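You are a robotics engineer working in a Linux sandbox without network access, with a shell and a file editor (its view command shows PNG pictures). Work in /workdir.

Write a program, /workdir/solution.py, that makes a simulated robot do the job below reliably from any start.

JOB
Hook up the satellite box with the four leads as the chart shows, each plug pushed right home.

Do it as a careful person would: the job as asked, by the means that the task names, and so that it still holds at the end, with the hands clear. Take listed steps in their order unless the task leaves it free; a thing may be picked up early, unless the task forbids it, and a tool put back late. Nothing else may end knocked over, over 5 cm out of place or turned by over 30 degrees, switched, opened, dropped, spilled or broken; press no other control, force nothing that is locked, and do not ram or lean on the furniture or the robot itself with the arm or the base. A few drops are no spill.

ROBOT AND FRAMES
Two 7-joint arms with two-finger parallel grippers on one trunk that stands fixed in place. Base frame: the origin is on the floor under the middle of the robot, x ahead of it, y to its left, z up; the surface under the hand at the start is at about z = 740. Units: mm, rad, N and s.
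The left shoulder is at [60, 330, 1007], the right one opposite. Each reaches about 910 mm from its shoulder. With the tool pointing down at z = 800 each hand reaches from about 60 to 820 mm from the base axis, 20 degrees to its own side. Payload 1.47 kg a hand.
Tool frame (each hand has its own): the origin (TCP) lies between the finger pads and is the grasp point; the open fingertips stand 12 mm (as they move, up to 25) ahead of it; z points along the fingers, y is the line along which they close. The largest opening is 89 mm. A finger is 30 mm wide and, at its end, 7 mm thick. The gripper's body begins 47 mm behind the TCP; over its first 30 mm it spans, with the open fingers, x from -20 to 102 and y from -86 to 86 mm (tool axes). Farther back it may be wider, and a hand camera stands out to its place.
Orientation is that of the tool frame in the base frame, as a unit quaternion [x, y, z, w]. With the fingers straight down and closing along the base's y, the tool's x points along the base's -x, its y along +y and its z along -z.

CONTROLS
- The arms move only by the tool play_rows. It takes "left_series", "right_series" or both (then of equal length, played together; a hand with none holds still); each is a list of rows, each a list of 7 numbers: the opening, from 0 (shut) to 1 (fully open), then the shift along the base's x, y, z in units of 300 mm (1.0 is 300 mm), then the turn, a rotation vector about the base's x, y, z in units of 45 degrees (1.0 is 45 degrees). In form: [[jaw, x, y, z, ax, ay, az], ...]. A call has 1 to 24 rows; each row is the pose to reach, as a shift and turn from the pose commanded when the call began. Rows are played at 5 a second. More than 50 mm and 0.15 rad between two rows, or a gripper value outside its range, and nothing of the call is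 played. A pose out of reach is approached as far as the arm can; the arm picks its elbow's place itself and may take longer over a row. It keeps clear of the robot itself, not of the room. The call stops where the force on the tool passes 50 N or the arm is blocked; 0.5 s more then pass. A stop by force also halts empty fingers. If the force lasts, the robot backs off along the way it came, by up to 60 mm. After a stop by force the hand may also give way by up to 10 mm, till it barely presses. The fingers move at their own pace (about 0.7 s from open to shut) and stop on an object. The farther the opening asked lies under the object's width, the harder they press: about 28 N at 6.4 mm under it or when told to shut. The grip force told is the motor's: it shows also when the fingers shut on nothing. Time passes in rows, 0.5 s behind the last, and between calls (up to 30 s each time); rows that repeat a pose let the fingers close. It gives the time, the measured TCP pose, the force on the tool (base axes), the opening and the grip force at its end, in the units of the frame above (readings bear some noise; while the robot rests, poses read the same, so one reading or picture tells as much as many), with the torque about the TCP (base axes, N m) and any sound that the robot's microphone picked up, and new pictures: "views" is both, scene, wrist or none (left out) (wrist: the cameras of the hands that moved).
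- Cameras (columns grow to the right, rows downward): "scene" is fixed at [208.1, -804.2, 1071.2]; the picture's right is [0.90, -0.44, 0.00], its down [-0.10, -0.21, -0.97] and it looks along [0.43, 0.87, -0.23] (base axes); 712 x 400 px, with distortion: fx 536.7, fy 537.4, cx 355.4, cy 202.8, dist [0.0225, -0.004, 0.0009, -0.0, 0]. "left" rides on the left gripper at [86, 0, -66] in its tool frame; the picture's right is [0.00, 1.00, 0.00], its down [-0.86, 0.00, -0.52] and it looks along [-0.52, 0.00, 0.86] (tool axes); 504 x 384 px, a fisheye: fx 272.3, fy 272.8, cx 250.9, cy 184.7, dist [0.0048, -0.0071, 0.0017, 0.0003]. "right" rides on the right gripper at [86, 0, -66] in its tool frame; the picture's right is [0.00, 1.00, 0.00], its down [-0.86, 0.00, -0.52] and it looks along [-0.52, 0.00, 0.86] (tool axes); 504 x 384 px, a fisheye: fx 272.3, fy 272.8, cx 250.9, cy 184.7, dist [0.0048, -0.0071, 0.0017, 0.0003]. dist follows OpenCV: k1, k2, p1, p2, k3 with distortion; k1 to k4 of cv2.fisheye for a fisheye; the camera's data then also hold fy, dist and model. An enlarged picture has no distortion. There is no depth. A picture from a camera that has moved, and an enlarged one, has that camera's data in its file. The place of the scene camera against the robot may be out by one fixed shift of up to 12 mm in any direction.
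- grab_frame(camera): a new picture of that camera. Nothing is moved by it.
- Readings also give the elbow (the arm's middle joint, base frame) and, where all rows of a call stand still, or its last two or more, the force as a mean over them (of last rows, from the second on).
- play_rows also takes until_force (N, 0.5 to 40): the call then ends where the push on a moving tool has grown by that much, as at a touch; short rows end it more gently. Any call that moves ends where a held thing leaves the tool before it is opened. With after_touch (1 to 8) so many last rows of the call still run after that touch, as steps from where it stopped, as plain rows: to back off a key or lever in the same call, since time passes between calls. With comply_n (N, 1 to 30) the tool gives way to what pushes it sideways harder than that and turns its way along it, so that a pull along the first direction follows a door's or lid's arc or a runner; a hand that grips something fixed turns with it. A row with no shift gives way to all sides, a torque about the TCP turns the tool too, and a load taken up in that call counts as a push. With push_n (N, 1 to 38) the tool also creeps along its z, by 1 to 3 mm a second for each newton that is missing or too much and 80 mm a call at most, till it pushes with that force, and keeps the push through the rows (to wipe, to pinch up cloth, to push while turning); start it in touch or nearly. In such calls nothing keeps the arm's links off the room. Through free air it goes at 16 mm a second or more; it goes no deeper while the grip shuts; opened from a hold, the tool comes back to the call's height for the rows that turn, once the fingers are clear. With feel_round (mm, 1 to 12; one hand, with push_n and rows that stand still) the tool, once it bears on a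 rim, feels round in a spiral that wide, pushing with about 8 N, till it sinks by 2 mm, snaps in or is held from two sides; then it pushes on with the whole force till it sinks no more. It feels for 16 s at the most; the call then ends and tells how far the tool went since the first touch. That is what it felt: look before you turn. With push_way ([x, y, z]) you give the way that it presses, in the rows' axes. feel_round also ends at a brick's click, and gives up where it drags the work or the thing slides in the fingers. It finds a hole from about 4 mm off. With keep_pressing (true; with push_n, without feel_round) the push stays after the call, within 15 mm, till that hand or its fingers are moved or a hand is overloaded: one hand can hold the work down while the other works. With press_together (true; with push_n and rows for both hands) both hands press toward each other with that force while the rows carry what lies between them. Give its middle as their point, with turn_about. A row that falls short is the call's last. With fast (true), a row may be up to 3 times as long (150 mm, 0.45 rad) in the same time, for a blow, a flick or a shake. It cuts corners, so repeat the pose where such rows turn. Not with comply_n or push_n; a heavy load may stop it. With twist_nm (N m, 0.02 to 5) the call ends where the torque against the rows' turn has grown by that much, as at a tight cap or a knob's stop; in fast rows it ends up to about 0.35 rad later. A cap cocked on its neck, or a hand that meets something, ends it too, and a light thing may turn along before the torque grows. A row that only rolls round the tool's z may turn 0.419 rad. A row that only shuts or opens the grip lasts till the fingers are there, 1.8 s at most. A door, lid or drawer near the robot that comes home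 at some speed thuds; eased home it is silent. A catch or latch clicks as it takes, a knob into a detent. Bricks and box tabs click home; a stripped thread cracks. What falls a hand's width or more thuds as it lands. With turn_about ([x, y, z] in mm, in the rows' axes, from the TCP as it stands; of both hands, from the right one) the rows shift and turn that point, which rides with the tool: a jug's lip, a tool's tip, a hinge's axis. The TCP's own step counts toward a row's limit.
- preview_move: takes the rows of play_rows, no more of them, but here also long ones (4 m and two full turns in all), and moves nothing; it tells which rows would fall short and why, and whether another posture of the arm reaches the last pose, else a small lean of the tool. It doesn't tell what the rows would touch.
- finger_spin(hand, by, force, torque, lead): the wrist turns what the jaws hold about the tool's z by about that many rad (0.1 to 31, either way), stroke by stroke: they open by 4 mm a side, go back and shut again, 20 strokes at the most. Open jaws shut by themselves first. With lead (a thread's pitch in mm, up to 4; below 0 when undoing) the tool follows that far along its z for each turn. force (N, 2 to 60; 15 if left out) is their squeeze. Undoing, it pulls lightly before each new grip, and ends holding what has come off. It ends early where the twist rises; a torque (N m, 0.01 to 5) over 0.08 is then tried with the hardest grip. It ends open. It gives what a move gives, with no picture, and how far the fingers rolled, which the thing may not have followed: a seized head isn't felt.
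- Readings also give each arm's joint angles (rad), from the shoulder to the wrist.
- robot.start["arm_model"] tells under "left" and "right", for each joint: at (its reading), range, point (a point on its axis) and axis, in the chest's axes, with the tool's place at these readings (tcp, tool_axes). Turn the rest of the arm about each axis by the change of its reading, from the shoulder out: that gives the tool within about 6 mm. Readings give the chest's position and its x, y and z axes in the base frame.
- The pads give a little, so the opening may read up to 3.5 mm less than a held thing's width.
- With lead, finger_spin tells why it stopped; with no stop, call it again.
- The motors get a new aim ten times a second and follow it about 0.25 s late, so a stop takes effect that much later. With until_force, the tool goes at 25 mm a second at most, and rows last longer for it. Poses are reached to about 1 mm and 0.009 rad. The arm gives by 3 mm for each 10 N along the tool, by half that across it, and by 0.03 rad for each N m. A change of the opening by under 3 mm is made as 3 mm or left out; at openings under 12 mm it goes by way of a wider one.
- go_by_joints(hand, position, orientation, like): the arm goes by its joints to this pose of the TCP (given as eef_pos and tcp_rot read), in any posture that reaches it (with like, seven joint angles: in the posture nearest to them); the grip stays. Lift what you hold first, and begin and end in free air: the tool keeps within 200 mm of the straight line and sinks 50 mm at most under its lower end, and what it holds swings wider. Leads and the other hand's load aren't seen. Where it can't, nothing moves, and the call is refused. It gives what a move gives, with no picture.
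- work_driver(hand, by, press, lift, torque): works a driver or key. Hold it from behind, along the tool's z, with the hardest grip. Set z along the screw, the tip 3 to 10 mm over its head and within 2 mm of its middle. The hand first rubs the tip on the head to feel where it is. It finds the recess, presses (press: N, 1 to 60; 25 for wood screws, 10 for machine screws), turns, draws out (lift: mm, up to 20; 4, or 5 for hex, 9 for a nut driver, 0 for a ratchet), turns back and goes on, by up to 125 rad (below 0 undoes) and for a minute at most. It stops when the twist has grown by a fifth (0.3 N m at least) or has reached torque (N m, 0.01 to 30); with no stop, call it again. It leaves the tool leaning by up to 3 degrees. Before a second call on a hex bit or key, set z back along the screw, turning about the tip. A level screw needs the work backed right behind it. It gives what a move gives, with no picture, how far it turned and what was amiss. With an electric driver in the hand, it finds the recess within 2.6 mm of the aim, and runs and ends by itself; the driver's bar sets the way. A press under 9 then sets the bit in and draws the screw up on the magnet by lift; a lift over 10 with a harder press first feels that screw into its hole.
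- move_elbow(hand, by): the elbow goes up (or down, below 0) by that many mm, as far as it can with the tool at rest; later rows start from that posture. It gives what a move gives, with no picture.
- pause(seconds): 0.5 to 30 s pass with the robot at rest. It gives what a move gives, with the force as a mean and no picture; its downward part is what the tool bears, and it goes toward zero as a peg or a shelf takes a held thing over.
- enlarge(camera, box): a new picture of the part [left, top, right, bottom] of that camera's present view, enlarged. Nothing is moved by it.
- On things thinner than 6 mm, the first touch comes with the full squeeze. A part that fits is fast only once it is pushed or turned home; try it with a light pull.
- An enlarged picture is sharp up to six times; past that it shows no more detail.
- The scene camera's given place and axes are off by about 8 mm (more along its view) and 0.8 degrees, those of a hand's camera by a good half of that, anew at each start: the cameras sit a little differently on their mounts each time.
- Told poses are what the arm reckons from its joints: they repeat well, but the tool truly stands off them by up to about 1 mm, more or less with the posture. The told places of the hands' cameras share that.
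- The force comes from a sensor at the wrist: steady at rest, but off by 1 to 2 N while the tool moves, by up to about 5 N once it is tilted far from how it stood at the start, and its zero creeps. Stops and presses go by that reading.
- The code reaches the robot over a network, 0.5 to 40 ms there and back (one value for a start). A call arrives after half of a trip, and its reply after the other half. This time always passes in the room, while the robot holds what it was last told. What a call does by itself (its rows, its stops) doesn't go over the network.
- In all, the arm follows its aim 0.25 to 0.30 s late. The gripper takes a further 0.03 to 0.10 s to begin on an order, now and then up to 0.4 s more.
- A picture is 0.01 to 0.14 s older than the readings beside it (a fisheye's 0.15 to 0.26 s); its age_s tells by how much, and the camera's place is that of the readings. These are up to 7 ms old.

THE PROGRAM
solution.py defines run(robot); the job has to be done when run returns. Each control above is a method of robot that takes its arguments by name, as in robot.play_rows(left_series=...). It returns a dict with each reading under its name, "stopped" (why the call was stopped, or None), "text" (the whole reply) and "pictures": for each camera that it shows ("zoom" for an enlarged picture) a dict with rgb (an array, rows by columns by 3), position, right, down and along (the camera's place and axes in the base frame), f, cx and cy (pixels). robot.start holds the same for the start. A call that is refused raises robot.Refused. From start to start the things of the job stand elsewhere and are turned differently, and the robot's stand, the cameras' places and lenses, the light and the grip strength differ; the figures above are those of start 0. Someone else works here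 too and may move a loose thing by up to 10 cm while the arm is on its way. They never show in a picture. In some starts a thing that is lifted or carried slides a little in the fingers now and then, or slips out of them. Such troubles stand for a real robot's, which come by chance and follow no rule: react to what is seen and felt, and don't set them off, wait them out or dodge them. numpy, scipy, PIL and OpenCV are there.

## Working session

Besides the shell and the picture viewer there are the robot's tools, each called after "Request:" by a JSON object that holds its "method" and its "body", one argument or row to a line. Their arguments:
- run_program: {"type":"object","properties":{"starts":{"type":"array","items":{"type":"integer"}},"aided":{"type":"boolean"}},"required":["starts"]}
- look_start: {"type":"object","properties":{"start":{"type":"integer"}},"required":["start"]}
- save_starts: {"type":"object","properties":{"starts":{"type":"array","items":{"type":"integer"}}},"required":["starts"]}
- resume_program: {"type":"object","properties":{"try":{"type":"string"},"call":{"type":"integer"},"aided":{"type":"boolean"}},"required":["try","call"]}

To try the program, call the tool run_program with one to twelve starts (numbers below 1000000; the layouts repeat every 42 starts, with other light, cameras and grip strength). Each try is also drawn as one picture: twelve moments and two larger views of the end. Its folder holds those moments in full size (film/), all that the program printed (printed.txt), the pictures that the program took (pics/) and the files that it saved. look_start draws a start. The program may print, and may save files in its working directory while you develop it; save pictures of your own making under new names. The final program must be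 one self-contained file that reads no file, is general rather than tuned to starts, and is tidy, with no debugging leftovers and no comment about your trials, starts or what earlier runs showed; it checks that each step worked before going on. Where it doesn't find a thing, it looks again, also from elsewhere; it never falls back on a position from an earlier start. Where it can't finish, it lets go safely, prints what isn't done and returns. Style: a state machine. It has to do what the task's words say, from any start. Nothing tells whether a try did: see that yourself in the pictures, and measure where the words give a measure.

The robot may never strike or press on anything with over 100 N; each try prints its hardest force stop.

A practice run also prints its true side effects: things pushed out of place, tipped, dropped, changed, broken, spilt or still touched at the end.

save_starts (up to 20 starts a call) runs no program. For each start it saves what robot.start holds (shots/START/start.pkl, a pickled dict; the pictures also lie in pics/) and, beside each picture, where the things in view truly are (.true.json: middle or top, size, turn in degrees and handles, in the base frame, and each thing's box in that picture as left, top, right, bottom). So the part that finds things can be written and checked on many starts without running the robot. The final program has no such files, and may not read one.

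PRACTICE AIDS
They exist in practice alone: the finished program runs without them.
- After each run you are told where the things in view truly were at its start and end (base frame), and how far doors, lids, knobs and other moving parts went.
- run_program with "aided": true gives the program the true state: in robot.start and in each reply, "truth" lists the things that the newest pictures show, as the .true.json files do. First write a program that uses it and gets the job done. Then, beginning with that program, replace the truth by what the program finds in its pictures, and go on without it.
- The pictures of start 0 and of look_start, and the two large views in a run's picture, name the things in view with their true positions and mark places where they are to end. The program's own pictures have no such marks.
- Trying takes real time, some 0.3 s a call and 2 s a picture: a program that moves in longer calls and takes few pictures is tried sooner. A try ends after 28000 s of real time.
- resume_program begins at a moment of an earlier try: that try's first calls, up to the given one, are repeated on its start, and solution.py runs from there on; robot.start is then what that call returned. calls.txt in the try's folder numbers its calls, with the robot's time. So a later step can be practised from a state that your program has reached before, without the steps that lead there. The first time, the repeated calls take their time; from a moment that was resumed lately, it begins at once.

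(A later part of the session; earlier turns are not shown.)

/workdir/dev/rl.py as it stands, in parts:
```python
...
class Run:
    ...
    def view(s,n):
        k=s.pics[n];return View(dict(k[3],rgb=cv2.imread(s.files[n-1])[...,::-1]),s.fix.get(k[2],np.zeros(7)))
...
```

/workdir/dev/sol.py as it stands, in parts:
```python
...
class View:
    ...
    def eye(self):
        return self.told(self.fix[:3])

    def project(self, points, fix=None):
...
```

```bash
cd /workdir && cat parts/40_plugs.py; cat dev/rl.py dev/pp.py dev/ed.py; tail -50 runs/021_start9/log.txt
```

```text
# --------------------------------------------------------- seeing the leads
# A plug's pose has its origin in the middle of the body and x toward the nose.

TINTS = {"red": (1.0, -0.6, -0.4), "white": (0.9, 0.0, -0.4),
         "yellow": (0.5, 0.4, -0.9), "green": (-0.7, 1.6, -0.9)}
BODY_EDGE, BOOT_EDGE, SEAM = 0, 1, 2


def lying_pose(colour, x, y, yaw):
    return Pose(np.array([x, y, TABLE_Z + CHART[colour].height / 2]), heading(yaw))


def plug_corners(colour, margin=0.0):
    lead = CHART[colour]
    half = np.array([BODY, lead.width, lead.height]) / 2 + margin
    return box_corners(-half - [BOOT[0], 0, 0], half + [lead.nose, 0, 0])


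class TableMap:
    """A picture laid on the table, a pixel to a mm (rows along x), with a mask for each lead."""
    LEVEL = TABLE_Z + 7

    def __init__(self, view, middle, half, faces):
        self.view = view
        self.origin = np.round(middle[:2]) - half
        x, y = np.mgrid[:2 * half[0], :2 * half[1]] + self.origin[:, None, None]
        pixels = view.project(np.stack([x, y, np.full(x.shape, self.LEVEL)], axis=-1))
        self.rgb = sample(cv2.GaussianBlur(view.rgb, (0, 0), max(0.5, 0.5 * view.scale(middle))), pixels)
        self.open = view.shows(pixels)
        for name, face in faces.items():
            for low, high in solids(name):
                self.open &= ~self.shade(face(box_corners(np.subtract(low, 3), np.add(high, 3))))
        fronts = np.array(sorted((face.place[1], face.place[0]) for face in faces.values()))
        self.open &= x < np.interp(y, *fronts.T) + 70
        self.masks = self.sort_colours()

    def sort_colours(self):
        table = np.median(self.rgb[self.open & (self.rgb[..., 2] > 0.85 * self.rgb[..., 0])], axis=0)
        redness, yellowness = np.moveaxis(-np.diff(np.log((self.rgb + 8) / (table + 8))), -1, 0)
        dark = self.rgb.max(axis=-1) < 0.4 * table.max()
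        floor = self.open & ((redness > 0.25) | dark)
        for axis in (1, 0):
            beyond = (floor & self.open).sum(axis) > 0.55 * self.open.sum(axis)
            self.open &= np.expand_dims(~ndimage.binary_opening(beyond, iterations=6, border_value=1), axis)
        plain = np.where((self.open & ~dark)[..., None], self.rgb, table)
        excess = (self.rgb + 8) / (cv2.medianBlur(plain.astype(np.uint8), 61) + 8.0) - 1
        hues = {"red": (redness > 0.3) & (yellowness < 0.15 + 0.4 * redness),
                "yellow": (yellowness > 0.33) & (redness > -0.02) & (redness < 0.5 * yellowness),
                "green": (redness < -0.04) & (yellowness - redness > 0.3),
                "white": (abs(redness - 0.1) < 0.2) & (abs(yellowness - 0.1) < 0.2)}
        masks = {}
        for colour, hue in hues.items():
            tint = excess @ TINTS[colour] * self.open
            labels, _ = ndimage.label(hue & (tint > np.maximum(0.1, 0.45 * ndimage.maximum_filter(tint, 7))))
            masks[colour] = (labels > 0) & (np.bincount(labels.ravel(), tint.ravel())[labels] > 12)
        return masks

    def cells(self, points):
        """(column, row) of the places under these points."""
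        return (points[..., :2] - self.origin)[..., ::-1]

    def shade(self, corners):
        """The part of the map that a convex thing with these corners hides."""
        eye = self.view.eye
        spots = eye + (corners - eye) * ((eye[2] - self.LEVEL) / np.maximum(eye[2] - corners[:, 2:], 20))
        outline = cv2.convexHull(np.round(self.cells(spots)).astype(np.int32))
        return cv2.fillConvexPoly(np.zeros(self.rgb.shape[:2], np.uint8), outline, 1) > 0

    def plugs(self, colour, seated=(), least=0.7):
        """The loose plugs of that colour, the clearest first; seated: poses of plugs to pass over."""
        mask = self.masks[colour].copy()
        for pose in seated:
            mask &= ~self.shade(pose(plug_corners(colour, 4)))
        width = CHART[colour].width
        across, along = np.mgrid[-18:19, -36:25]
        outside = np.minimum(np.maximum(abs(across) - width / 2, abs(along) - BODY / 2), np.maximum(
            abs(across) - np.interp(-along, [BODY / 2, BODY / 2 + BOOT[0] + 2], [BOOT[1], CORD]), along))
        drawing = np.clip(0.7 - outside / 2, 0, 1).astype(np.float32)
        across, along = np.mgrid[-24:25, -50:39]
        patch = np.stack([along, across, 0 * along], axis=-1)
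        image = cv2.GaussianBlur(mask.astype(np.float32), (0, 0), 0.8)
        bulk = cv2.GaussianBlur(image, (0, 0), 6)
        found = []
        while bulk.max() > 0.45:
            row, column = np.unravel_index(bulk.argmax(), bulk.shape)
            cv2.circle(bulk, (int(column), int(row)), 14, 0, -1)
            tries = []
            for yaw in np.arange(-180, 180, 5) * DEG:
                pose = lying_pose(colour, *(self.origin + [row, column]), yaw)
                scores = cv2.matchTemplate(sample(image, self.cells(pose(patch))), drawing, cv2.TM_CCOEFF_NORMED)
                _, score, _, (forward, left) = cv2.minMaxLoc(scores)
                tries.append((score, Pose(pose([forward - 14, left - 6, 0]), pose.axes)))
            found.append(max(tries, key=lambda item: item[0]))
        plugs = []
        for score, pose in sorted(found, key=lambda item: -item[0]):
            if score > least and all(np.linalg.norm(pose.place - other.place) > 20 for other in plugs):
                pose.score = score  #D
                plugs.append(pose)
        return plugs

    def cord(self, colour, plug):
        """Frames along a plug's cord, each with its x toward the plug."""
        image = cv2.GaussianBlur(self.masks[colour].astype(np.float32), (0, 0), 1.5)
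        place, yaw, frames = plug([-BODY / 2 - BOOT[0], 0, 0]), plug.yaw, []
        bends = np.arange(-30, 31, 3) * DEG
        for step in range(22):
            rays = np.array([[place - k * ahead(yaw + bend) for k in range(3, 12, 2)] for bend in bends])
            scores = sample(image, self.cells(rays)).mean(axis=1) - 0.1 * abs(bends)
            yaw += bends[scores.argmax()]
            place = place - 5 * ahead(yaw)
            if scores.max() > 0.4 and step > 2:
                frames.append(Pose(place, heading(yaw)))
        return frames

    def crowding(self, colour, frame, back, front, half):
        """How many square mm of other leads show in that rectangle of the frame."""
        along, across = np.mgrid[back:front, -half:half + 0.5]
        cells = self.cells(Pose(frame.place, heading(frame.yaw))(np.stack([along, across, 0 * along], axis=-1)))
        return sum(int(sample(mask.view(np.uint8), cells).sum()) for name, mask in self.masks.items() if name != colour)

    def covers(self, points):
        return sample(self.open.view(np.uint8), self.cells(points)).all()


def plug_outline(colour, eye, gripped):
    """The outline of a plug's body and boot as seen from eye (in its frame), but for what the pads darken."""
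    lead = CHART[colour]
    half = np.array([BODY, lead.width, lead.height]) / 2 - ROUNDING
    corners = box_corners(-half, half)
    sight = unit(-eye)
    plane = np.linalg.svd(sight[None])[2][1:]

    def flat(points):
        return np.float32((points - eye) @ plane.T / ((points - eye) @ sight)[..., None] * np.linalg.norm(eye))

    def beside(rows, points, margin):
        hull = cv2.convexHull(flat(np.vstack(points)))
        return [row for row in rows if cv2.pointPolygonTest(hull, flat(row[0]).tolist(), True) < -margin]

    starts = corners[cv2.convexHull(flat(corners), returnPoints=False)[:, 0]]
    stops = np.roll(starts, -1, axis=0)
    outs = unit(np.cross(stops - starts, starts - eye))
    outs *= np.sign((outs * starts).sum(axis=1, keepdims=True))
    body = []
    for start, stop, out, following in zip(starts, stops, outs, np.roll(outs, -1, axis=0)):
        body += line_edge(start + ROUNDING * out, stop + ROUNDING * out, out, BODY_EDGE, 0.8)
        count = round(4 * np.linalg.norm(following - out))
        for between in unit(out + (following - out) * (np.arange(count)[:, None] + 0.5) / max(count, 1)):
            body.append((stop + ROUNDING * between, np.cross(sight, between), between, BODY_EDGE))
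    if gripped:
        body = [row for row in body if abs(row[2][1]) < 0.85]
    ring = np.array([[0, np.cos(angle), np.sin(angle)] for angle in np.arange(36) * np.pi / 18])
    root, end = np.array([-BODY / 2, 0, 0]), np.array([-BODY / 2 - BOOT[0], 0, 0])
    boot = [row for out in unit(np.cross(sight, [1, 0, 0])) * [[1], [-1]]
            for row in line_edge(root + out * BOOT[1], end + out * BOOT[2], out, BOOT_EDGE, 0.8)]
    rim = beside([(end + BOOT[2] * out, np.cross([1, 0, 0], out), out, BOOT_EDGE) for out in ring
                  if out @ sight > 0 or sight[0] > 0.5], [end + ring * CORD, 2 * end + ring * CORD], 0.3)
    seam = [(root + BOOT[1] * out, np.cross([1, 0, 0], out), out, SEAM) for out in ring if gripped and out[2] > 0.1]
    return as_model(beside(body, [root + ring * BOOT[1], end + ring * BOOT[2], 2 * end + ring * BOOT[2]], 0.5)
                    + beside(boot, [corners], ROUNDING + 0.5) + rim + seam)


def fit_plug(view, colour, pose, slack, start=(0,) * 6, gripped=False):
    """Fit a plug's outline to a picture.  slack: how far it may shift and turn.  Gives pose and share found."""
    slack, scale = np.r_[slack, 0.1, 0.1, 0.1], view.scale(pose.place)
    state = np.r_[start, 0, 0, 0] / slack
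    expected = len(plug_outline(colour, pose.local(view.eye), gripped)[0])

    def strength(inner, outer):
        either_way = (model[3] == SEAM) | (colour == "white" and pose.place[2] > TABLE_Z + 25)
        return np.maximum((inner - outer) @ TINTS[colour] / 2.5,
                          either_way[:, None] * np.linalg.norm(inner - outer, axis=-1) / 3)

    def misses(x):
        return edges.misses(pose.nudged(x * slack), (x * slack)[6 + edges.kinds] - 0.3 / scale) / scale

    for reach in (1.6, 1.0, 0.6) if gripped else (3.0, 2.0, 1.0, 0.6):
        now = pose.nudged(state * slack)
        model = plug_outline(colour, now.local(view.eye), gripped)
        edges = find_edges(view, now, model, max(reach * scale, 2), strength)
        state = least_squares(lambda x: np.r_[0.5 * soften(misses(x) / (0.25 * reach)), x], state, method="lm").x
    fit_plug.last = (edges, misses(state), state * slack)  #D
    return pose.nudged(state * slack), (abs(misses(state)) < 0.35).sum() / max(len(model[0]), expected)


def fit_held_plug(view, colour, pose):
    """Where a plug lies between the fingers, also if it has slid or tipped there; None if it isn't seen."""
    slips = sorted(((0, 0, rise, 0, tip, 0) for rise in (0, -2, 2, -4, -6, -8) for tip in np.arange(-4, 5) * 0.09),
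                   key=lambda slip: abs(slip[2]) + 18 * abs(slip[4]))
    plug, share = None, 0.55
    for count, slip in enumerate(slips):
        if share > 0.85 and count > 8:
            break
        other, other_share = fit_plug(view, colour, pose, [0.4, 1.0, 2.0, 0.005, 0.15, 0.005], slip, gripped=True)
        if other_share > share:
            plug, share = other, other_share
    plug and log("   held", round(share, 2), pose.local(plug.place), turn_between(pose.axes, plug.axes) @ pose.axes / DEG)  #D
    return plug


def hidden_up_to(socket, colour, plug, eye):
    """How high, from a socket's middle, the held plug hides the plate from that eye."""
    lead = CHART[colour]
    rays = plug([[BODY / 2, 0, lead.height / 2 - 0.8], [BODY / 2 + lead.nose, 0, lead.nose_size[1] / 2]]) - eye
    eye, rays = socket.local(eye), rays @ socket.axes
    return (eye[2] - eye[0] * rays[:, 2] / rays[:, 0]).max()


def fit_hole(view, end, socket, colour, plug):
    """A socket's pose made true across and in height by its hole, as seen over the held plug; None if not seen."""
    name, label = end
    points, along, outward, kinds = socket_model(name, [label], [])
    points = points - [0, DEVICES[name].sockets[label].offset, 0]
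    horizon = hidden_up_to(socket, colour, plug, view.eye) + 0.7
    shifts = np.stack(np.meshgrid(0, np.arange(-7, 7.1, 0.25), np.arange(-4, 4.1, 0.25)), axis=-1).reshape(-1, 1, 3)
    inner, outer = (sample(view.grey, view.project(socket(shifts + points + k * outward))) + 5 for k in (-0.6, 0.6))
    shown = (shifts + points)[..., 2] > horizon
    scores = (np.clip(1 - inner / outer, -0.2, 0.6) * shown).sum(axis=1) / np.maximum(shown.sum(axis=1), len(points) / 2)
    best = scores.argmax()
    if scores[best] < 0.2:
        return None
    model = tuple(column[shown[best]] for column in (points, along, outward, kinds))
    found, edges, share = fit_face(view, Pose(socket(shifts[best, 0]), socket.axes), model,
                                   [0.01, 1, 1, 1e-4, 1e-4, 1e-4], (0.8, 0.5))
    log("   hole", round(scores[best], 2), round(share, 2), socket.local(found.place), round(horizon, 1))  #D
    if abs(found.place[2] - TABLE_Z - SOCKET_HEIGHT) > 2.2:     # too much for a fault in height: the device has slid
        ray = found.place - view.eye
        found = found.shifted(ray * (socket.place[2] - found.place[2]) / ray[2])
    return found if share > 0.4 else None


"""load pictures of a dev run as Views"""
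import sys,glob,pickle,cv2,numpy as np
sys.path.insert(0,'/workdir')
import importlib.util
exec(''.join(open(f).read() for f in sorted(glob.glob('/workdir/parts/*.py'))).replace('@dataclass','@dataclass'),globals())
class Run:
    def __init__(s,name):
        s.dir='/workdir/runs/'+name;s.kept=pickle.load(open(s.dir+'/kept.pkl','rb'))
        s.files=sorted([f for f in glob.glob(s.dir+'/pics/*.png') if '/000_' not in f],key=lambda f:int(f.split('/')[-1].split('_')[0]))
        s.fix={k[2]:k[3] for k in s.kept if k[1]=='fix'};s.pics={k[0]:k for k in s.kept if k[1]=='pic'}
    def view(s,n):
        k=s.pics[n];return View(dict(k[3],rgb=cv2.imread(s.files[n-1])[...,::-1]),s.fix.get(k[2],np.zeros(7)))
    def of(s,tag):return [k for k in s.kept if k[1]==tag]
def overlay(view,colour,poses,gripped=True,z=1.5):
    im=cv2.resize(np.clip(view.rgb[...,::-1]*1.5,0,255).astype(np.uint8),None,fx=z,fy=z)
    for p,c in zip(poses,[(0,255,255),(255,0,255),(255,255,0)]):
        for q in view.project(p(plug_outline(colour,p.local(view.eye),gripped)[0])):cv2.circle(im,(int((q[0]+.5)*z),int((q[1]+.5)*z)),1,c,-1)
    return im[::-1,::-1]
"""python3 dev/pp.py 015_start2 61 62 ... : montage (turned upright) of the n-th pictures (1-based; log 'pN' = N taken so far)"""
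import sys,glob,cv2,numpy as np
ims=[];run=None
for a in sys.argv[1:]:
    if '_' in a:run=a;fs=sorted([f for f in glob.glob(f'/workdir/runs/{run}/pics/*.png') if '/000_' not in f],key=lambda f:int(f.split('/')[-1].split('_')[0]));continue
    for n in (range(int(a.split('-')[0]),int(a.split('-')[1])+1) if '-' in a else [int(a)]):
        im=cv2.imread(fs[n-1])[::-1,::-1];s=480/max(im.shape[:2]);im=cv2.resize(im,None,fx=s,fy=s,interpolation=cv2.INTER_AREA)
        c=np.zeros((480,480,3),np.uint8);c[:im.shape[0],:im.shape[1]]=im
        cv2.putText(c,f'{run} {n}',(5,20),0,.6,(0,255,255),2);ims.append(c)
k=min(len(ims),4 if len(ims)>6 or len(ims)==4 else 3)
while len(ims)%k:ims.append(ims[0]*0)
cv2.imwrite('/workdir/v/a.png',np.vstack([np.hstack(ims[i:i+k]) for i in range(0,len(ims),k)]))
def rep(p,*pairs):
    p='/workdir/'+p;s=open(p).read()
    for a,b in zip(pairs[::2],pairs[1::2]):
        assert s.count(a)==1,(s.count(a),a)
        s=s.replace(a,b)
    open(p,'w').write(s)
def between(p,a,b,new):
    p='/workdir/'+p;s=open(p).read();assert s.count(a)==1,(s.count(a),a);i=s.index(a);j=s.index(b,i) if b else len(s)
    open(p,'w').write(s[:i]+new+s[j:])
MEASURE ('red', ('box', 'POWER')) @608 p90 t797
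   face box 0.85 1.0
   socket [532.0 129.8 776.2] 3.3 moved [ 0.2 -0.4 -0.0] mid [608.4 108.2 776.2]
INSPECT ('red', ('box', 'POWER')) @611 p91 t800
   plug [496.5 257.4 746.2] 24 0.92 27
CLEAR ('red', ('box', 'POWER')) @614 p92 t802
CHOOSE ('red', ('box', 'POWER')) @617 p93 t804
    [('r', 'b', 497.0, 255.0, 25, 14.0)]
MEASURE ('red', ('box', 'POWER')) @620 p94 t806
   face box 0.86 1.0
   socket [532.1 129.9 776.2] 3.3 moved [0.0 0.1 0.0] mid [608.5 108.3 776.2]
INSPECT ('red', ('box', 'POWER')) @623 p95 t809
   plug [496.6 257.8 746.2] 24 0.92 27
CLEAR ('red', ('box', 'POWER')) @626 p96 t811
CHOOSE ('red', ('box', 'POWER')) @629 p97 t813
    [('r', 'b', 497.0, 255.0, 25, 18.0)]
MEASURE ('red', ('box', 'POWER')) @632 p98 t815
   face box 0.86 1.0
   socket [532.2 129.9 776.4] 3.3 moved [ 0.1 -0.0  0.2] mid [608.5 108.3 776.5]
INSPECT ('red', ('box', 'POWER')) @635 p99 t818
   plug [496.6 257.3 746.4] 24 0.92 27
CLEAR ('red', ('box', 'POWER')) @638 p100 t820
CHOOSE ('red', ('box', 'POWER')) @641 p101 t822
    [('r', 'b', 497.0, 255.0, 25, 22.0)]
MEASURE ('red', ('box', 'POWER')) @644 p102 t825
   face box 0.86 1.0
   socket [532.1 129.9 776.5] 3.3 moved [-0.0 -0.0  0.0] mid [608.5 108.3 776.3]
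INSPECT ('red', ('box', 'POWER')) @647 p103 t828
   plug [496.6 257.1 746.3] 24 0.92 27
CLEAR ('red', ('box', 'POWER')) @650 p104 t830
CHOOSE ('red', ('box', 'POWER')) @653 p105 t831
    [('r', 'b', 498.0, 256.0, 25, 26.0)]
MEASURE ('red', ('box', 'POWER')) @656 p106 t834
   face box 0.86 1.0
   socket [532.1 130.0 776.4] 3.3 moved [-0.1  0.1 -0.0] mid [608.5 108.4 776.4]
INSPECT ('red', ('box', 'POWER')) @659 p107 t837
   plug [496.6 257.2 746.2] 24 0.92 27
CLEAR ('red', ('box', 'POWER')) @662 p108 t839
CHOOSE ('red', ('box', 'POWER')) @665 p109 t840
    [('r', 'b', 498.0, 256.0, 25, 30.0)]
MEASURE ('red', ('box', 'POWER')) @668 p110 t843
   face box 0.86 1.0
   socket [532.2 130.0 776.3] 3.4 moved [ 0.2  0.1 -0.2] mid [608.6 108.5 776.2]
INSPECT ('red', ('box', 'POWER')) @671 p111 t846
   plug [496.2 257.4 746.3] 24 0.93 27
CLEAR ('red', ('box', 'POWER')) @674 p112 t848
CHOOSE ('red', ('box', 'POWER')) @677 p113 t850
    [('r', 'b', 497.0, 256.0, 25, 34.0)]
FINISH ('red', ('box', 'POWER')) @680 p114 t852
   parked left [-1.8 -0.9  0.9  2.2  0.7  1.5  2.0]
```

```bash
cd /workdir && grep -n "^    \[(" runs/021_start9/log.txt | head -12;  grep -n "^    \[(\|drag\|pinch" runs/021_start29/log.txt | head -40; python3 dev/pp.py 021_start9 15 16 92 93 021_start29 60 61 87 92; ls runs/021_start9 | head
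```

```text
18:    [('y', 'b', 431.0, -112.0, 20, 0.0), ('y', 't', 489.0, -261.0, 20, -0.5), ('g', 'b', 454.0, 65.0, -20, 2.0), ('g', 's', 320.0, -260.0, -25, 8.5), ('r', 'o', 406.0, 426.0, 5, 2.5), ('r', 'b', 412.0, 135.0, 0, 2.0), ('w', 'o', 394.0, 255.0, -10, 0.5), ('w', 'b', 365.0, 96.0, -15, 10.0)]
69:    [('y', 'b', 455.0, -43.0, -20, 0.0), ('g', 'b', 453.0, 64.0, -20, 2.0), ('g', 's', 319.0, -260.0, -25, 2.5), ('r', 'o', 406.0, 426.0, 5, 2.5), ('r', 'b', 412.0, 135.0, 0, 2.0), ('w', 'o', 394.0, 255.0, -10, 0.5), ('w', 'b', 365.0, 96.0, -15, 10.0)]
153:    [('g', 'b', 454.0, 64.0, -20, 2.0), ('g', 's', 319.0, -260.0, -25, 2.5), ('r', 'o', 407.0, 426.0, 5, 2.5), ('r', 'b', 413.0, 135.0, 0, 2.0), ('w', 'o', 394.0, 256.0, -10, 0.5), ('w', 'b', 365.0, 96.0, -15, 10.0)]
203:    [('r', 'o', 407.0, 426.0, 5, 2.5), ('r', 'b', 441.0, 154.0, -10, 8.0), ('w', 'b', 370.0, 115.0, -75, -1.0), ('g', 'b', 454.0, 64.0, -20, 2.0), ('g', 's', 319.0, -260.0, -25, 2.5)]
276:    [('r', 'o', 406.0, 424.0, 0, 2.5), ('r', 'b', 496.0, 221.0, -10, 12.0), ('g', 'b', 453.0, 65.0, -20, 2.0), ('g', 's', 319.0, -259.0, -25, 2.5)]
407:    [('g', 's', 319.0, -260.0, -25, 2.5), ('r', 'o', 406.0, 426.0, 5, 2.5), ('r', 'b', 498.0, 256.0, 25, 2.0)]
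416:    [('r', 'o', 406.0, 426.0, 5, 2.5), ('r', 'b', 497.0, 256.0, 25, 6.0), ('g', 's', 319.0, -259.0, -25, 2.5)]
467:    [('r', 'b', 497.0, 256.0, 25, 6.0), ('g', 's', 319.0, -260.0, -25, 2.5)]
519:    [('r', 'b', 498.0, 256.0, 25, 6.0)]
528:    [('r', 'b', 498.0, 256.0, 25, 10.0)]
536:    [('r', 'b', 497.0, 255.0, 25, 14.0)]
544:    [('r', 'b', 497.0, 255.0, 25, 18.0)]
16:    [('y', 'b', 475.0, -156.0, -5, 0.0), ('y', 't', 453.0, -316.0, -10, 0.5), ('g', 'b', 443.0, -21.0, -20, 2.0), ('g', 's', 311.0, -345.0, -25, 2.5), ('r', 'o', 423.0, 313.0, 0, 2.5), ('r', 'b', 413.0, 27.0, 10, 2.0), ('w', 'o', 489.0, 252.0, -20, 0.5), ('w', 'b', 429.0, 101.0, -25, 0.0)]
92:    [('y', 't', 456.0, -312.0, -35, 0.5), ('g', 'b', 442.0, -20.0, -20, 2.0), ('g', 's', 311.0, -346.0, -25, 2.5), ('r', 'o', 423.0, 313.0, 0, 2.5), ('r', 'b', 413.0, 27.0, 10, 2.0), ('w', 'o', 489.0, 252.0, -20, 0.5), ('w', 'b', 429.0, 101.0, -25, 0.0)]
161:    [('r', 'o', 423.0, 312.0, 0, 2.5), ('r', 'b', 412.0, 26.0, 10, 2.0), ('w', 'o', 491.0, 252.0, -10, 0.5), ('y', 't', 457.0, -312.0, -35, 0.5), ('g', 'b', 443.0, -21.0, -20, 2.0), ('g', 's', 311.0, -345.0, -25, 2.5)]
214:    [('r', 'o', 423.0, 312.0, 0, 2.5), ('r', 'b', 413.0, 26.0, 10, 2.0), ('y', 't', 457.0, -312.0, -35, 0.5), ('g', 'b', 443.0, -21.0, -20, 2.0), ('g', 's', 311.0, -345.0, -25, 2.5)]
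263:    [('g', 'b', 443.0, -20.0, -20, 2.0), ('g', 's', 311.0, -345.0, -25, 2.5), ('r', 'o', 423.0, 313.0, 0, 2.5), ('r', 'b', 412.0, 27.0, 10, 2.0)]
334:    [('g', 's', 311.0, -346.0, -25, 2.5), ('r', 'o', 422.0, 310.0, 25, 2.5), ('r', 'b', 517.0, -50.0, 10, 2.0)]
342:   drag [-18.0  -0.0  24.0] 13 [-35.0  60.6   0.0] 0
344:   pinch 0.0 [ 0.4 -0.2 23.7]
346:    [('r', 'o', 424.0, 312.0, 30, 2.5), ('r', 'b', 524.0, -55.0, -5, 16.0), ('g', 's', 311.0, -346.0, -25, 2.5)]
397:    [('r', 'b', 525.0, -54.0, -5, 16.0), ('g', 's', 311.0, -346.0, -25, 2.5)]
453:    [('r', 'b', 524.0, -54.0, -5, 16.0)]
460:   drag [-18.0  -0.0  24.0] 13 [-35.0  60.6   0.0] 0
462:   pinch 0.0 [-0.3 -0.3 25.1]
464:    [('r', 'b', 519.0, -55.0, 5, 10.0)]
473:   drag [-18.0  -0.0  24.0] 13 [-35.0  60.6   0.0] 0
474:   pinch 13.1 [ 0.3  0.2 -0.4]
477:    [('r', 'b', 518.0, -51.0, 10, 14.0)]
486:   drag [-18.0  -0.0  24.0] 13 [-35.0  60.6   0.0] 0
487:   pinch 13.1 [-0.1 -0.3 -0.1]
490:    [('r', 'b', 518.0, -50.0, 10, 18.0)]
499:   drag [-18.0  -0.0  24.0] 13 [-35.0  60.6   0.0] 0
500:   pinch 13.1 [ 0.3 -1.0  0.4]
503:    [('r', 'b', 519.0, -53.0, -5, 32.0)]
512:   drag [-18.0  -0.0  24.0] 13 [-35.0  60.6   0.0] 0
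513:   pinch 13.1 [ 0.2 -1.4  0.3]
516:    [('r', 'b', 519.0, -45.0, 0, 36.0)]
525:   drag [-18.0   0.0  24.0] 13 [-35.0  60.6   0.0] 0
527:   pinch 0.0 [ 0.5  0.0 24.8]
529:    [('r', 'b', 519.0, -54.0, -5, 40.0)]
538:   drag [-18.0  -0.0  24.0] 13 [-35.0  60.6   0.0] 0
539:   pinch 13.1 [-0.6 -0.5  0.3]
542:    [('r', 'b', 518.0, -45.0, 0, 44.0)]
calls.txt
film
film.png
kept.pkl
log.txt
pics
printed.txt
solution.py
```

View /workdir/v/a.png

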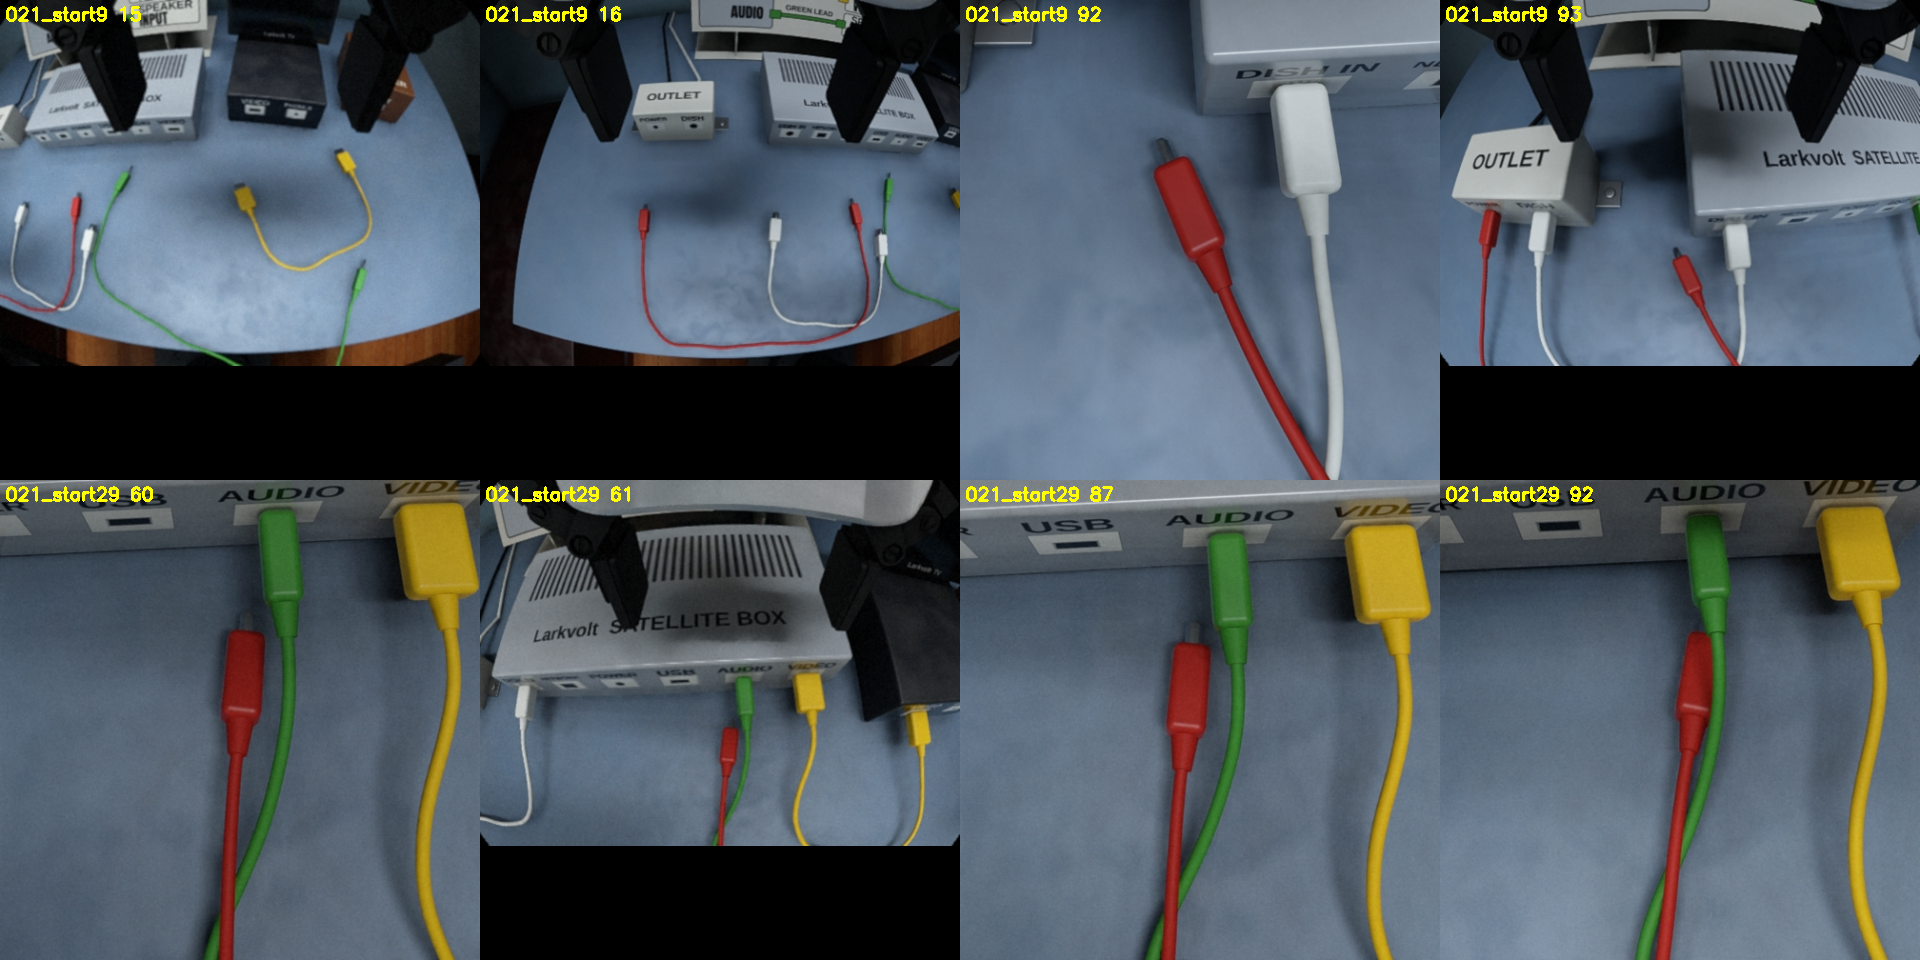

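```bash
cd /workdir && sed -n 334,347p runs/021_start29/log.txt | cut -c1-300; sed -n 464,503p runs/021_start29/log.txt | cut -c1-330; cat > /tmp/d9.py <<'E'
import sys; sys.path.insert(0,'/workdir/dev')
from rl import *
r=Run('021_start9')
tr=r.pics[93][4]
print([ (t.get('name'),t.get('middle')) for t in tr][:20])
E
python3 /tmp/d9.py; grep -n "search\|socket \[" runs/021_start9/log.txt | head -40
```

```text
    [('g', 's', 311.0, -346.0, -25, 2.5), ('r', 'o', 422.0, 310.0, 25, 2.5), ('r', 'b', 517.0, -50.0, 10, 2.0)]
MEASURE ('red', ('box', 'POWER')) @380 p58 t489
   parked right [ 0.4 -0.6 -0.5  2.4 -0.3  1.3 -3.1]
   face box 0.89 1.0
   socket [561.8  31.5 776.1] 3.3 moved [-0.2 -1.9 -0.4] mid [638.1   9.8 776.1]
INSPECT ('red', ('box', 'POWER')) @384 p59 t495
   plug [518.8 -54.1 746.0] -6 0.98 None
CLEAR ('red', ('box', 'POWER')) @387 p60 t497
   drag [-18.0  -0.0  24.0] 13 [-35.0  60.6   0.0] 0
   ! left stopped in row 2 (left hand): the force on the tool changed by as much as was asked; the c None [501.6 -52.3 794.3] [0.1 0.0 2.7] []
   pinch 0.0 [ 0.4 -0.2 23.7]
CHOOSE ('red', ('box', 'POWER')) @397 p61 t507
    [('r', 'o', 424.0, 312.0, 30, 2.5), ('r', 'b', 524.0, -55.0, -5, 16.0), ('g', 's', 311.0, -346.0, -25, 2.5)]
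MEASURE ('red', ('outlet', 'POWER')) @410 p65 t519
    [('r', 'b', 519.0, -55.0, 5, 10.0)]
MEASURE ('red', ('box', 'POWER')) @561 p90 t702
   face box 0.88 1.0
   socket [562.1  31.6 776.1] 3.3 moved [ 0.5  0.2 -0.1] mid [638.5  10.0 776.0]
INSPECT ('red', ('box', 'POWER')) @564 p91 t705
   reach? [573.6 -54.5 873.0] left hand would fall short: row 2, 3 (row 2: joint 1 at its end (1 is at the shoulder); short by 13.0 mm and 0.052 rad; another posture of the arm reaches the last pose)
   plug [522.1 -64.1 745.0] -11 0.59 None
CLEAR ('red', ('box', 'POWER')) @568 p92 t707
   reach? [576.6 -63.6 871.5] left hand would fall short: row 2, 3 (row 2: joint 1 at its end (1 is at the shoulder); short by 18.0 mm and 0.087 rad; another posture of the arm reaches the last pose)
   drag [-18.0  -0.0  24.0] 13 [-35.0  60.6   0.0] 0
   pinch 13.1 [ 0.3  0.2 -0.4]
   ! left stopped in row 2 (left hand): the force on the tool changed by as much as was asked; the c None [500.1 -54.7 777.9] [-0.7 -1.0  0.1] []
CHOOSE ('red', ('box', 'POWER')) @579 p93 t718
    [('r', 'b', 518.0, -51.0, 10, 14.0)]
MEASURE ('red', ('box', 'POWER')) @586 p95 t724
   face box 0.9 1.0
   socket [561.7  31.8 775.8] 3.3 moved [-0.5  0.1 -0.3] mid [638.0  10.2 775.9]
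INSPECT ('red', ('box', 'POWER')) @589 p96 t728
   reach? [572.5 -50.6 873.0] left hand would fall short: row 2, 3 (row 2: joint 1 at its end (1 is at the shoulder); short by 9.0 mm and 0.035 rad; another posture of the arm reaches the last pose)
   plug [519.7 -56.9 745.6] -7 0.92 None
CLEAR ('red', ('box', 'POWER')) @593 p97 t730
   reach? [574.3 -56.4 872.1] left hand would fall short: row 2, 3 (row 2: joint 1 at its end (1 is at the shoulder); short by 12.0 mm and 0.07 rad; another posture of the arm reaches the last pose)
   drag [-18.0  -0.0  24.0] 13 [-35.0  60.6   0.0] 0
   pinch 13.1 [-0.1 -0.3 -0.1]
   ! left stopped in row 2 (left hand): the force on the tool changed by as much as was asked; the c None [499.8 -52.7 776.1] [-2.8 -0.4 -1.2] []
CHOOSE ('red', ('box', 'POWER')) @604 p98 t740
    [('r', 'b', 518.0, -50.0, 10, 18.0)]
MEASURE ('red', ('box', 'POWER')) @611 p100 t747
   face box 0.9 1.0
   socket [561.7  31.8 776.0] 3.3 moved [0.1 0.0 0.2] mid [638.1  10.2 776.0]
INSPECT ('red', ('box', 'POWER')) @614 p101 t750
   reach? [572.0 -50.0 873.0] left hand would fall short: row 2, 3 (row 2: joint 1 at its end (1 is at the shoulder); short by 9.0 mm and 0.035 rad; another posture of the arm reaches the last pose)
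   plug [519.0 -53.9 745.6] -6 0.92 None
CLEAR ('red', ('box', 'POWER')) @618 p102 t752
   reach? [573.5 -53.5 872.1] left hand would fall short: row 2, 3 (row 2: joint 1 at its end (1 is at the shoulder); short by 12.0 mm and 0.07 rad; another posture of the arm reaches the last pose)
   drag [-18.0  -0.0  24.0] 13 [-35.0  60.6   0.0] 0
   pinch 13.1 [ 0.3 -1.0  0.4]
   ! left stopped in row 2 (left hand): the force on the tool changed by as much as was asked; the c None [499.5 -51.0 775.4] [-3.4 -0.1 -0.8] []
CHOOSE ('red', ('box', 'POWER')) @629 p103 t763
    [('r', 'b', 519.0, -53.0, -5, 32.0)]
[('red lead', None), ('red plug', None), ('red plug', None), ('white lead', None), ('white plug', None), ('white plug', None), ('yellow lead', None), ('yellow plug', None), ('yellow plug', None), ('green lead', None), ('green plug', None), ('green plug', None), ('satellite box', None), ('hook-up chart', None), ('speaker', None), ('portable television', None)]
2:   search box 0.97 [513.1 102.1 776.6]
3:   search television 0.98 [ 547.9 -156.4  780.5]
4:   search outlet 0.95 [526.4 384.9 775.8]
5:   search speaker 0.98 [ 581.5 -331.0  777.9]
22:   socket [ 555.6 -126.2  776.5] -5.1 moved [ 4.9  0.3 -4.1] mid [ 634.1 -163.4  776.2]
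24:   socket [ 555.5 -125.9  776.3] -5.1 moved [-0.1  0.3 -0.2] mid [ 634.0 -163.0  776.0]
66:   socket [ 558.3 -124.7  776.3] -6.0 moved [-0.1  1.5  0.1] mid [ 636.2 -163.0  776.0]
73:   socket [521.6 -13.1 777.1] -0.4 moved [-0.6  0.2  0.7] mid [597.4 106.3 776.8]
150:   socket [523.3 -13.3 777.3] 0.1 moved [-0.3 -0.2  0.2] mid [598.1 106.8 777.1]
157:   socket [533.8 362.5 776.2] -0.0 moved [7.4 4.6 0.4] mid [563.8 389.5 776.2]
159:   socket [533.7 362.6 776.1] -0.0 moved [-0.1  0.1 -0.1] mid [563.7 389.6 776.1]
207:   socket [523.0 228.9 775.8] -0.0 moved [ 0.1  0.2 -1.4] mid [598.0 106.9 775.6]
273:   socket [525.0 229.1 775.7] -0.6 moved [-0.8  0.2 -0.0] mid [598.7 106.3 775.5]
280:   socket [524.0  37.2 776.8] -0.4 moved [1.0 0.1 1.2] mid [599.5 106.6 776.5]
346:   socket [527.5  35.8 776.7] 0.6 moved [ 0.1 -1.3 -0.0] mid [601.8 106.6 776.6]
396:   search box 0.54 [536.1  56.0 775.6]
398:   search box 0.63 [538.1 103.4 772.3]
399:   search box 0.55 [530.5 106.8 776.9]
401:   search box 0.58 [530.1 104.1 776.7]
404:   socket [538.2  33.9 776.8] 3.3 moved [-3.8  0.3  4.5] mid [609.0 108.0 776.6]
411:   socket [532.2 129.8 776.4] 3.3 moved [-0.5  0.1 -0.4] mid [608.5 108.2 776.4]
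420:   socket [534.5 416.8 776.0] -0.0 moved [ 0.8  0.3 -0.1] mid [564.5 389.8 776.0]
471:   socket [ 583.4 -328.0  775.7] -10.0 moved [ 1.9  3.0 -2.2] mid [ 652.4 -340.2  775.7]
516:   socket [ 586.6 -328.5  775.9] -10.1 moved [ 1.0 -0.1  0.1] mid [ 655.5 -340.7  775.8]
523:   socket [531.8 130.2 776.3] 3.3 moved [-0.3  0.4 -0.1] mid [608.2 108.5 776.3]
531:   socket [532.0 129.8 776.2] 3.3 moved [ 0.2 -0.4 -0.0] mid [608.4 108.2 776.2]
539:   socket [532.1 129.9 776.2] 3.3 moved [0.0 0.1 0.0] mid [608.5 108.3 776.2]
547:   socket [532.2 129.9 776.4] 3.3 moved [ 0.1 -0.0  0.2] mid [608.5 108.3 776.5]
555:   socket [532.1 129.9 776.5] 3.3 moved [-0.0 -0.0  0.0] mid [608.5 108.3 776.3]
563:   socket [532.1 130.0 776.4] 3.3 moved [-0.1  0.1 -0.0] mid [608.5 108.4 776.4]
571:   socket [532.2 130.0 776.3] 3.4 moved [ 0.2  0.1 -0.2] mid [608.6 108.5 776.2]
```

```bash
cd /workdir && ls runs | tail -30 | tr '\n' ' '; cat > /tmp/ov.py <<'E'
import sys; sys.path.insert(0,'/workdir/dev')
from rl import *
ims=[]
for name in sys.argv[1:]:
    r=Run(name)
    for n in range(14,19):
        k=r.pics[n]
        if k[2]=='left' and k[3].get('model')=='fisheye': break
    v=r.view(n)
    y0=v.eye[1]-215
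    x,y=np.meshgrid(np.arange(520,220,-0.5),np.arange(y0+250,y0-100,-0.5),indexing='ij')
    px=v.project(np.stack([x,y,0*x+744],-1)).astype(np.float32)
    im=cv2.remap(v.rgb,px,None,cv2.INTER_CUBIC)
    im=np.clip(im[...,::-1]*1.2,0,255).astype(np.uint8).copy()
    cv2.putText(im,name,(5,20),0,.6,(0,255,255),2);ims.append(im)
while len(ims)%3: ims.append(ims[0]*0)
cv2.imwrite('/workdir/v/a.png',np.vstack([np.hstack(ims[i:i+3]) for i in range(0,len(ims),3)]))
E
python3 /tmp/ov.py 021_start3 021_start9 021_start14 021_start16 021_start27 021_start28 021_start29 021_start31 020_start0
```

```text
012_start17 012_start38 013_start17 013_start38 014_start0 014_start14 014_start17 014_start2 014_start4 014_start9 015_start2 016_start2 017_start2 018_start2 019_start0 019_start17 019_start2 019_start9 020_start17 020_start3 020_start4 020_start9 021_start14 021_start16 021_start27 021_start28 021_start29 021_start3 021_start31 021_start9 Traceback (most recent call last):
  File "/tmp/ov.py", line 5, in <module>
    r=Run(name)
  File "/workdir/dev/rl.py", line 8, in __init__
    s.dir='/workdir/runs/'+name;s.kept=pickle.load(open(s.dir+'/kept.pkl','rb'))
                                                   ~~~~^^^^^^^^^^^^^^^^^^^^^^^^
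FileNotFoundError: [Errno 2] No such file or directory: '/workdir/runs/020_start0/kept.pkl'
```

View /workdir/v/a.png

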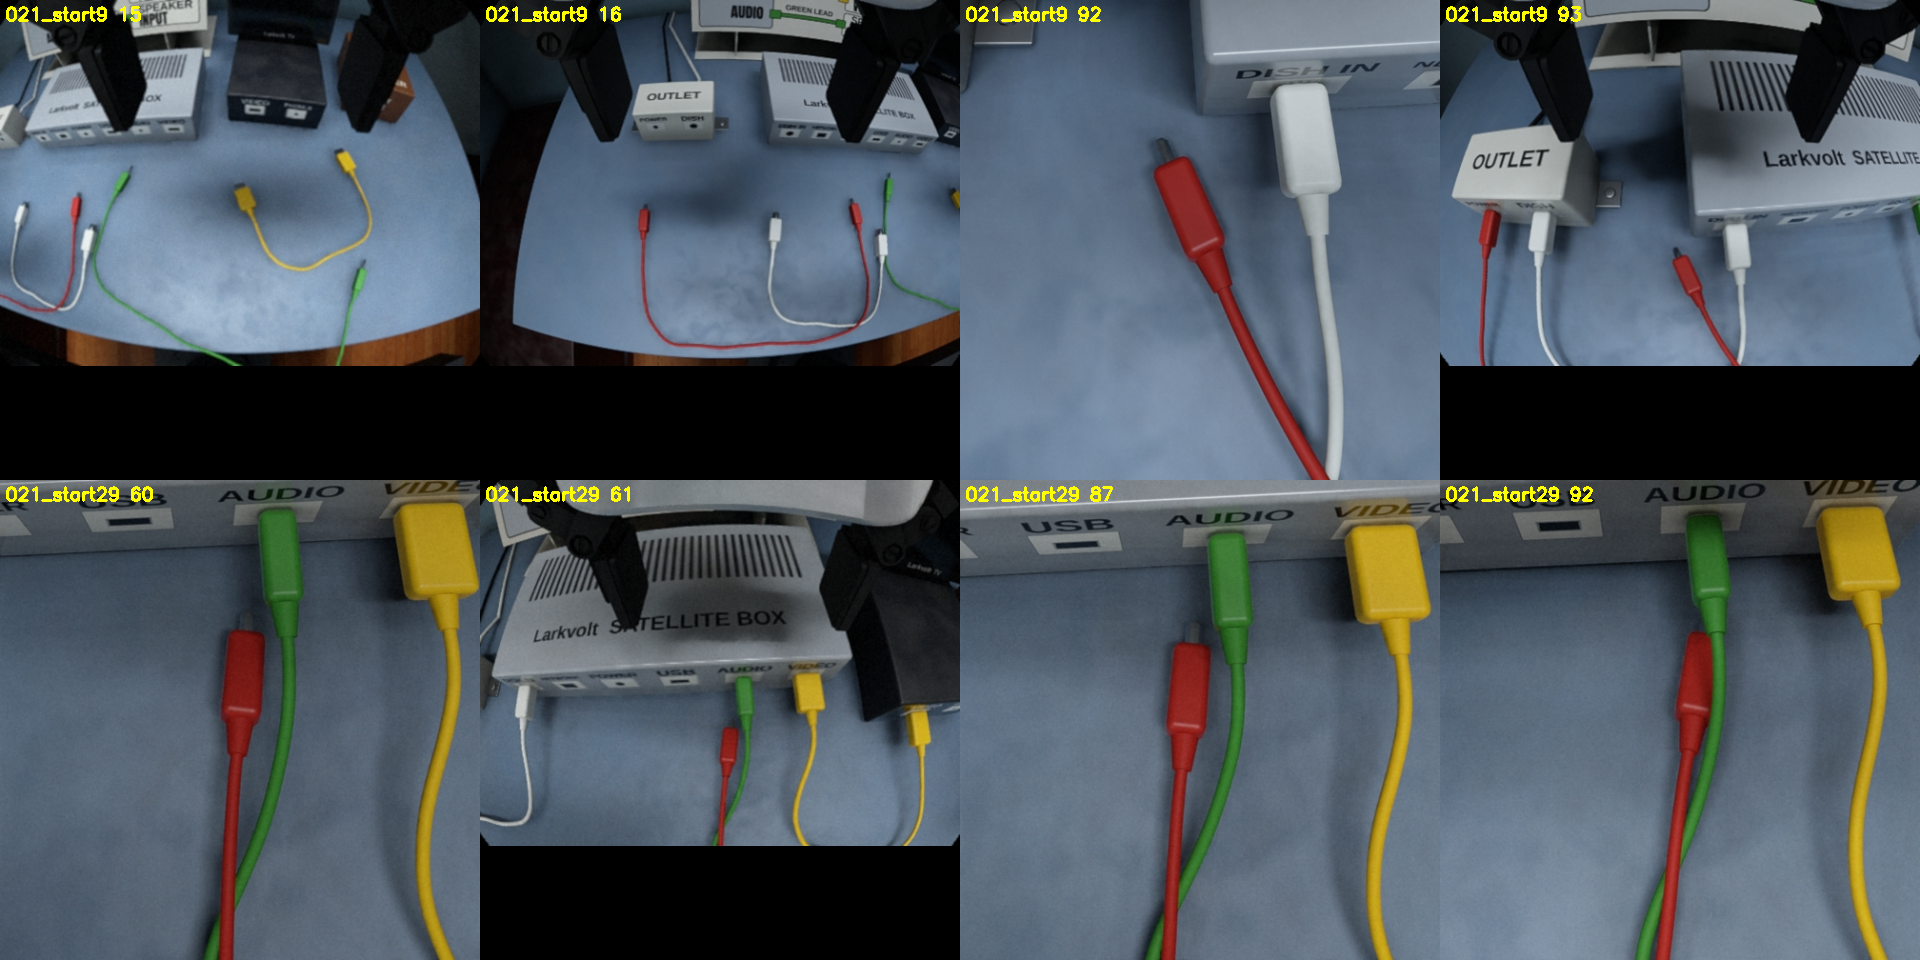

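```bash
cd /workdir && python3 /tmp/ov.py 021_start3 021_start9 021_start14 021_start16 021_start27 021_start28 021_start29 021_start31 019_start0 && python3 -c "
import cv2;im=cv2.imread('/workdir/v/a.png');cv2.imwrite('/workdir/v/a.png',cv2.resize(im,None,fx=.7,fy=.7,interpolation=cv2.INTER_AREA))"
```

```text
(no output)
```

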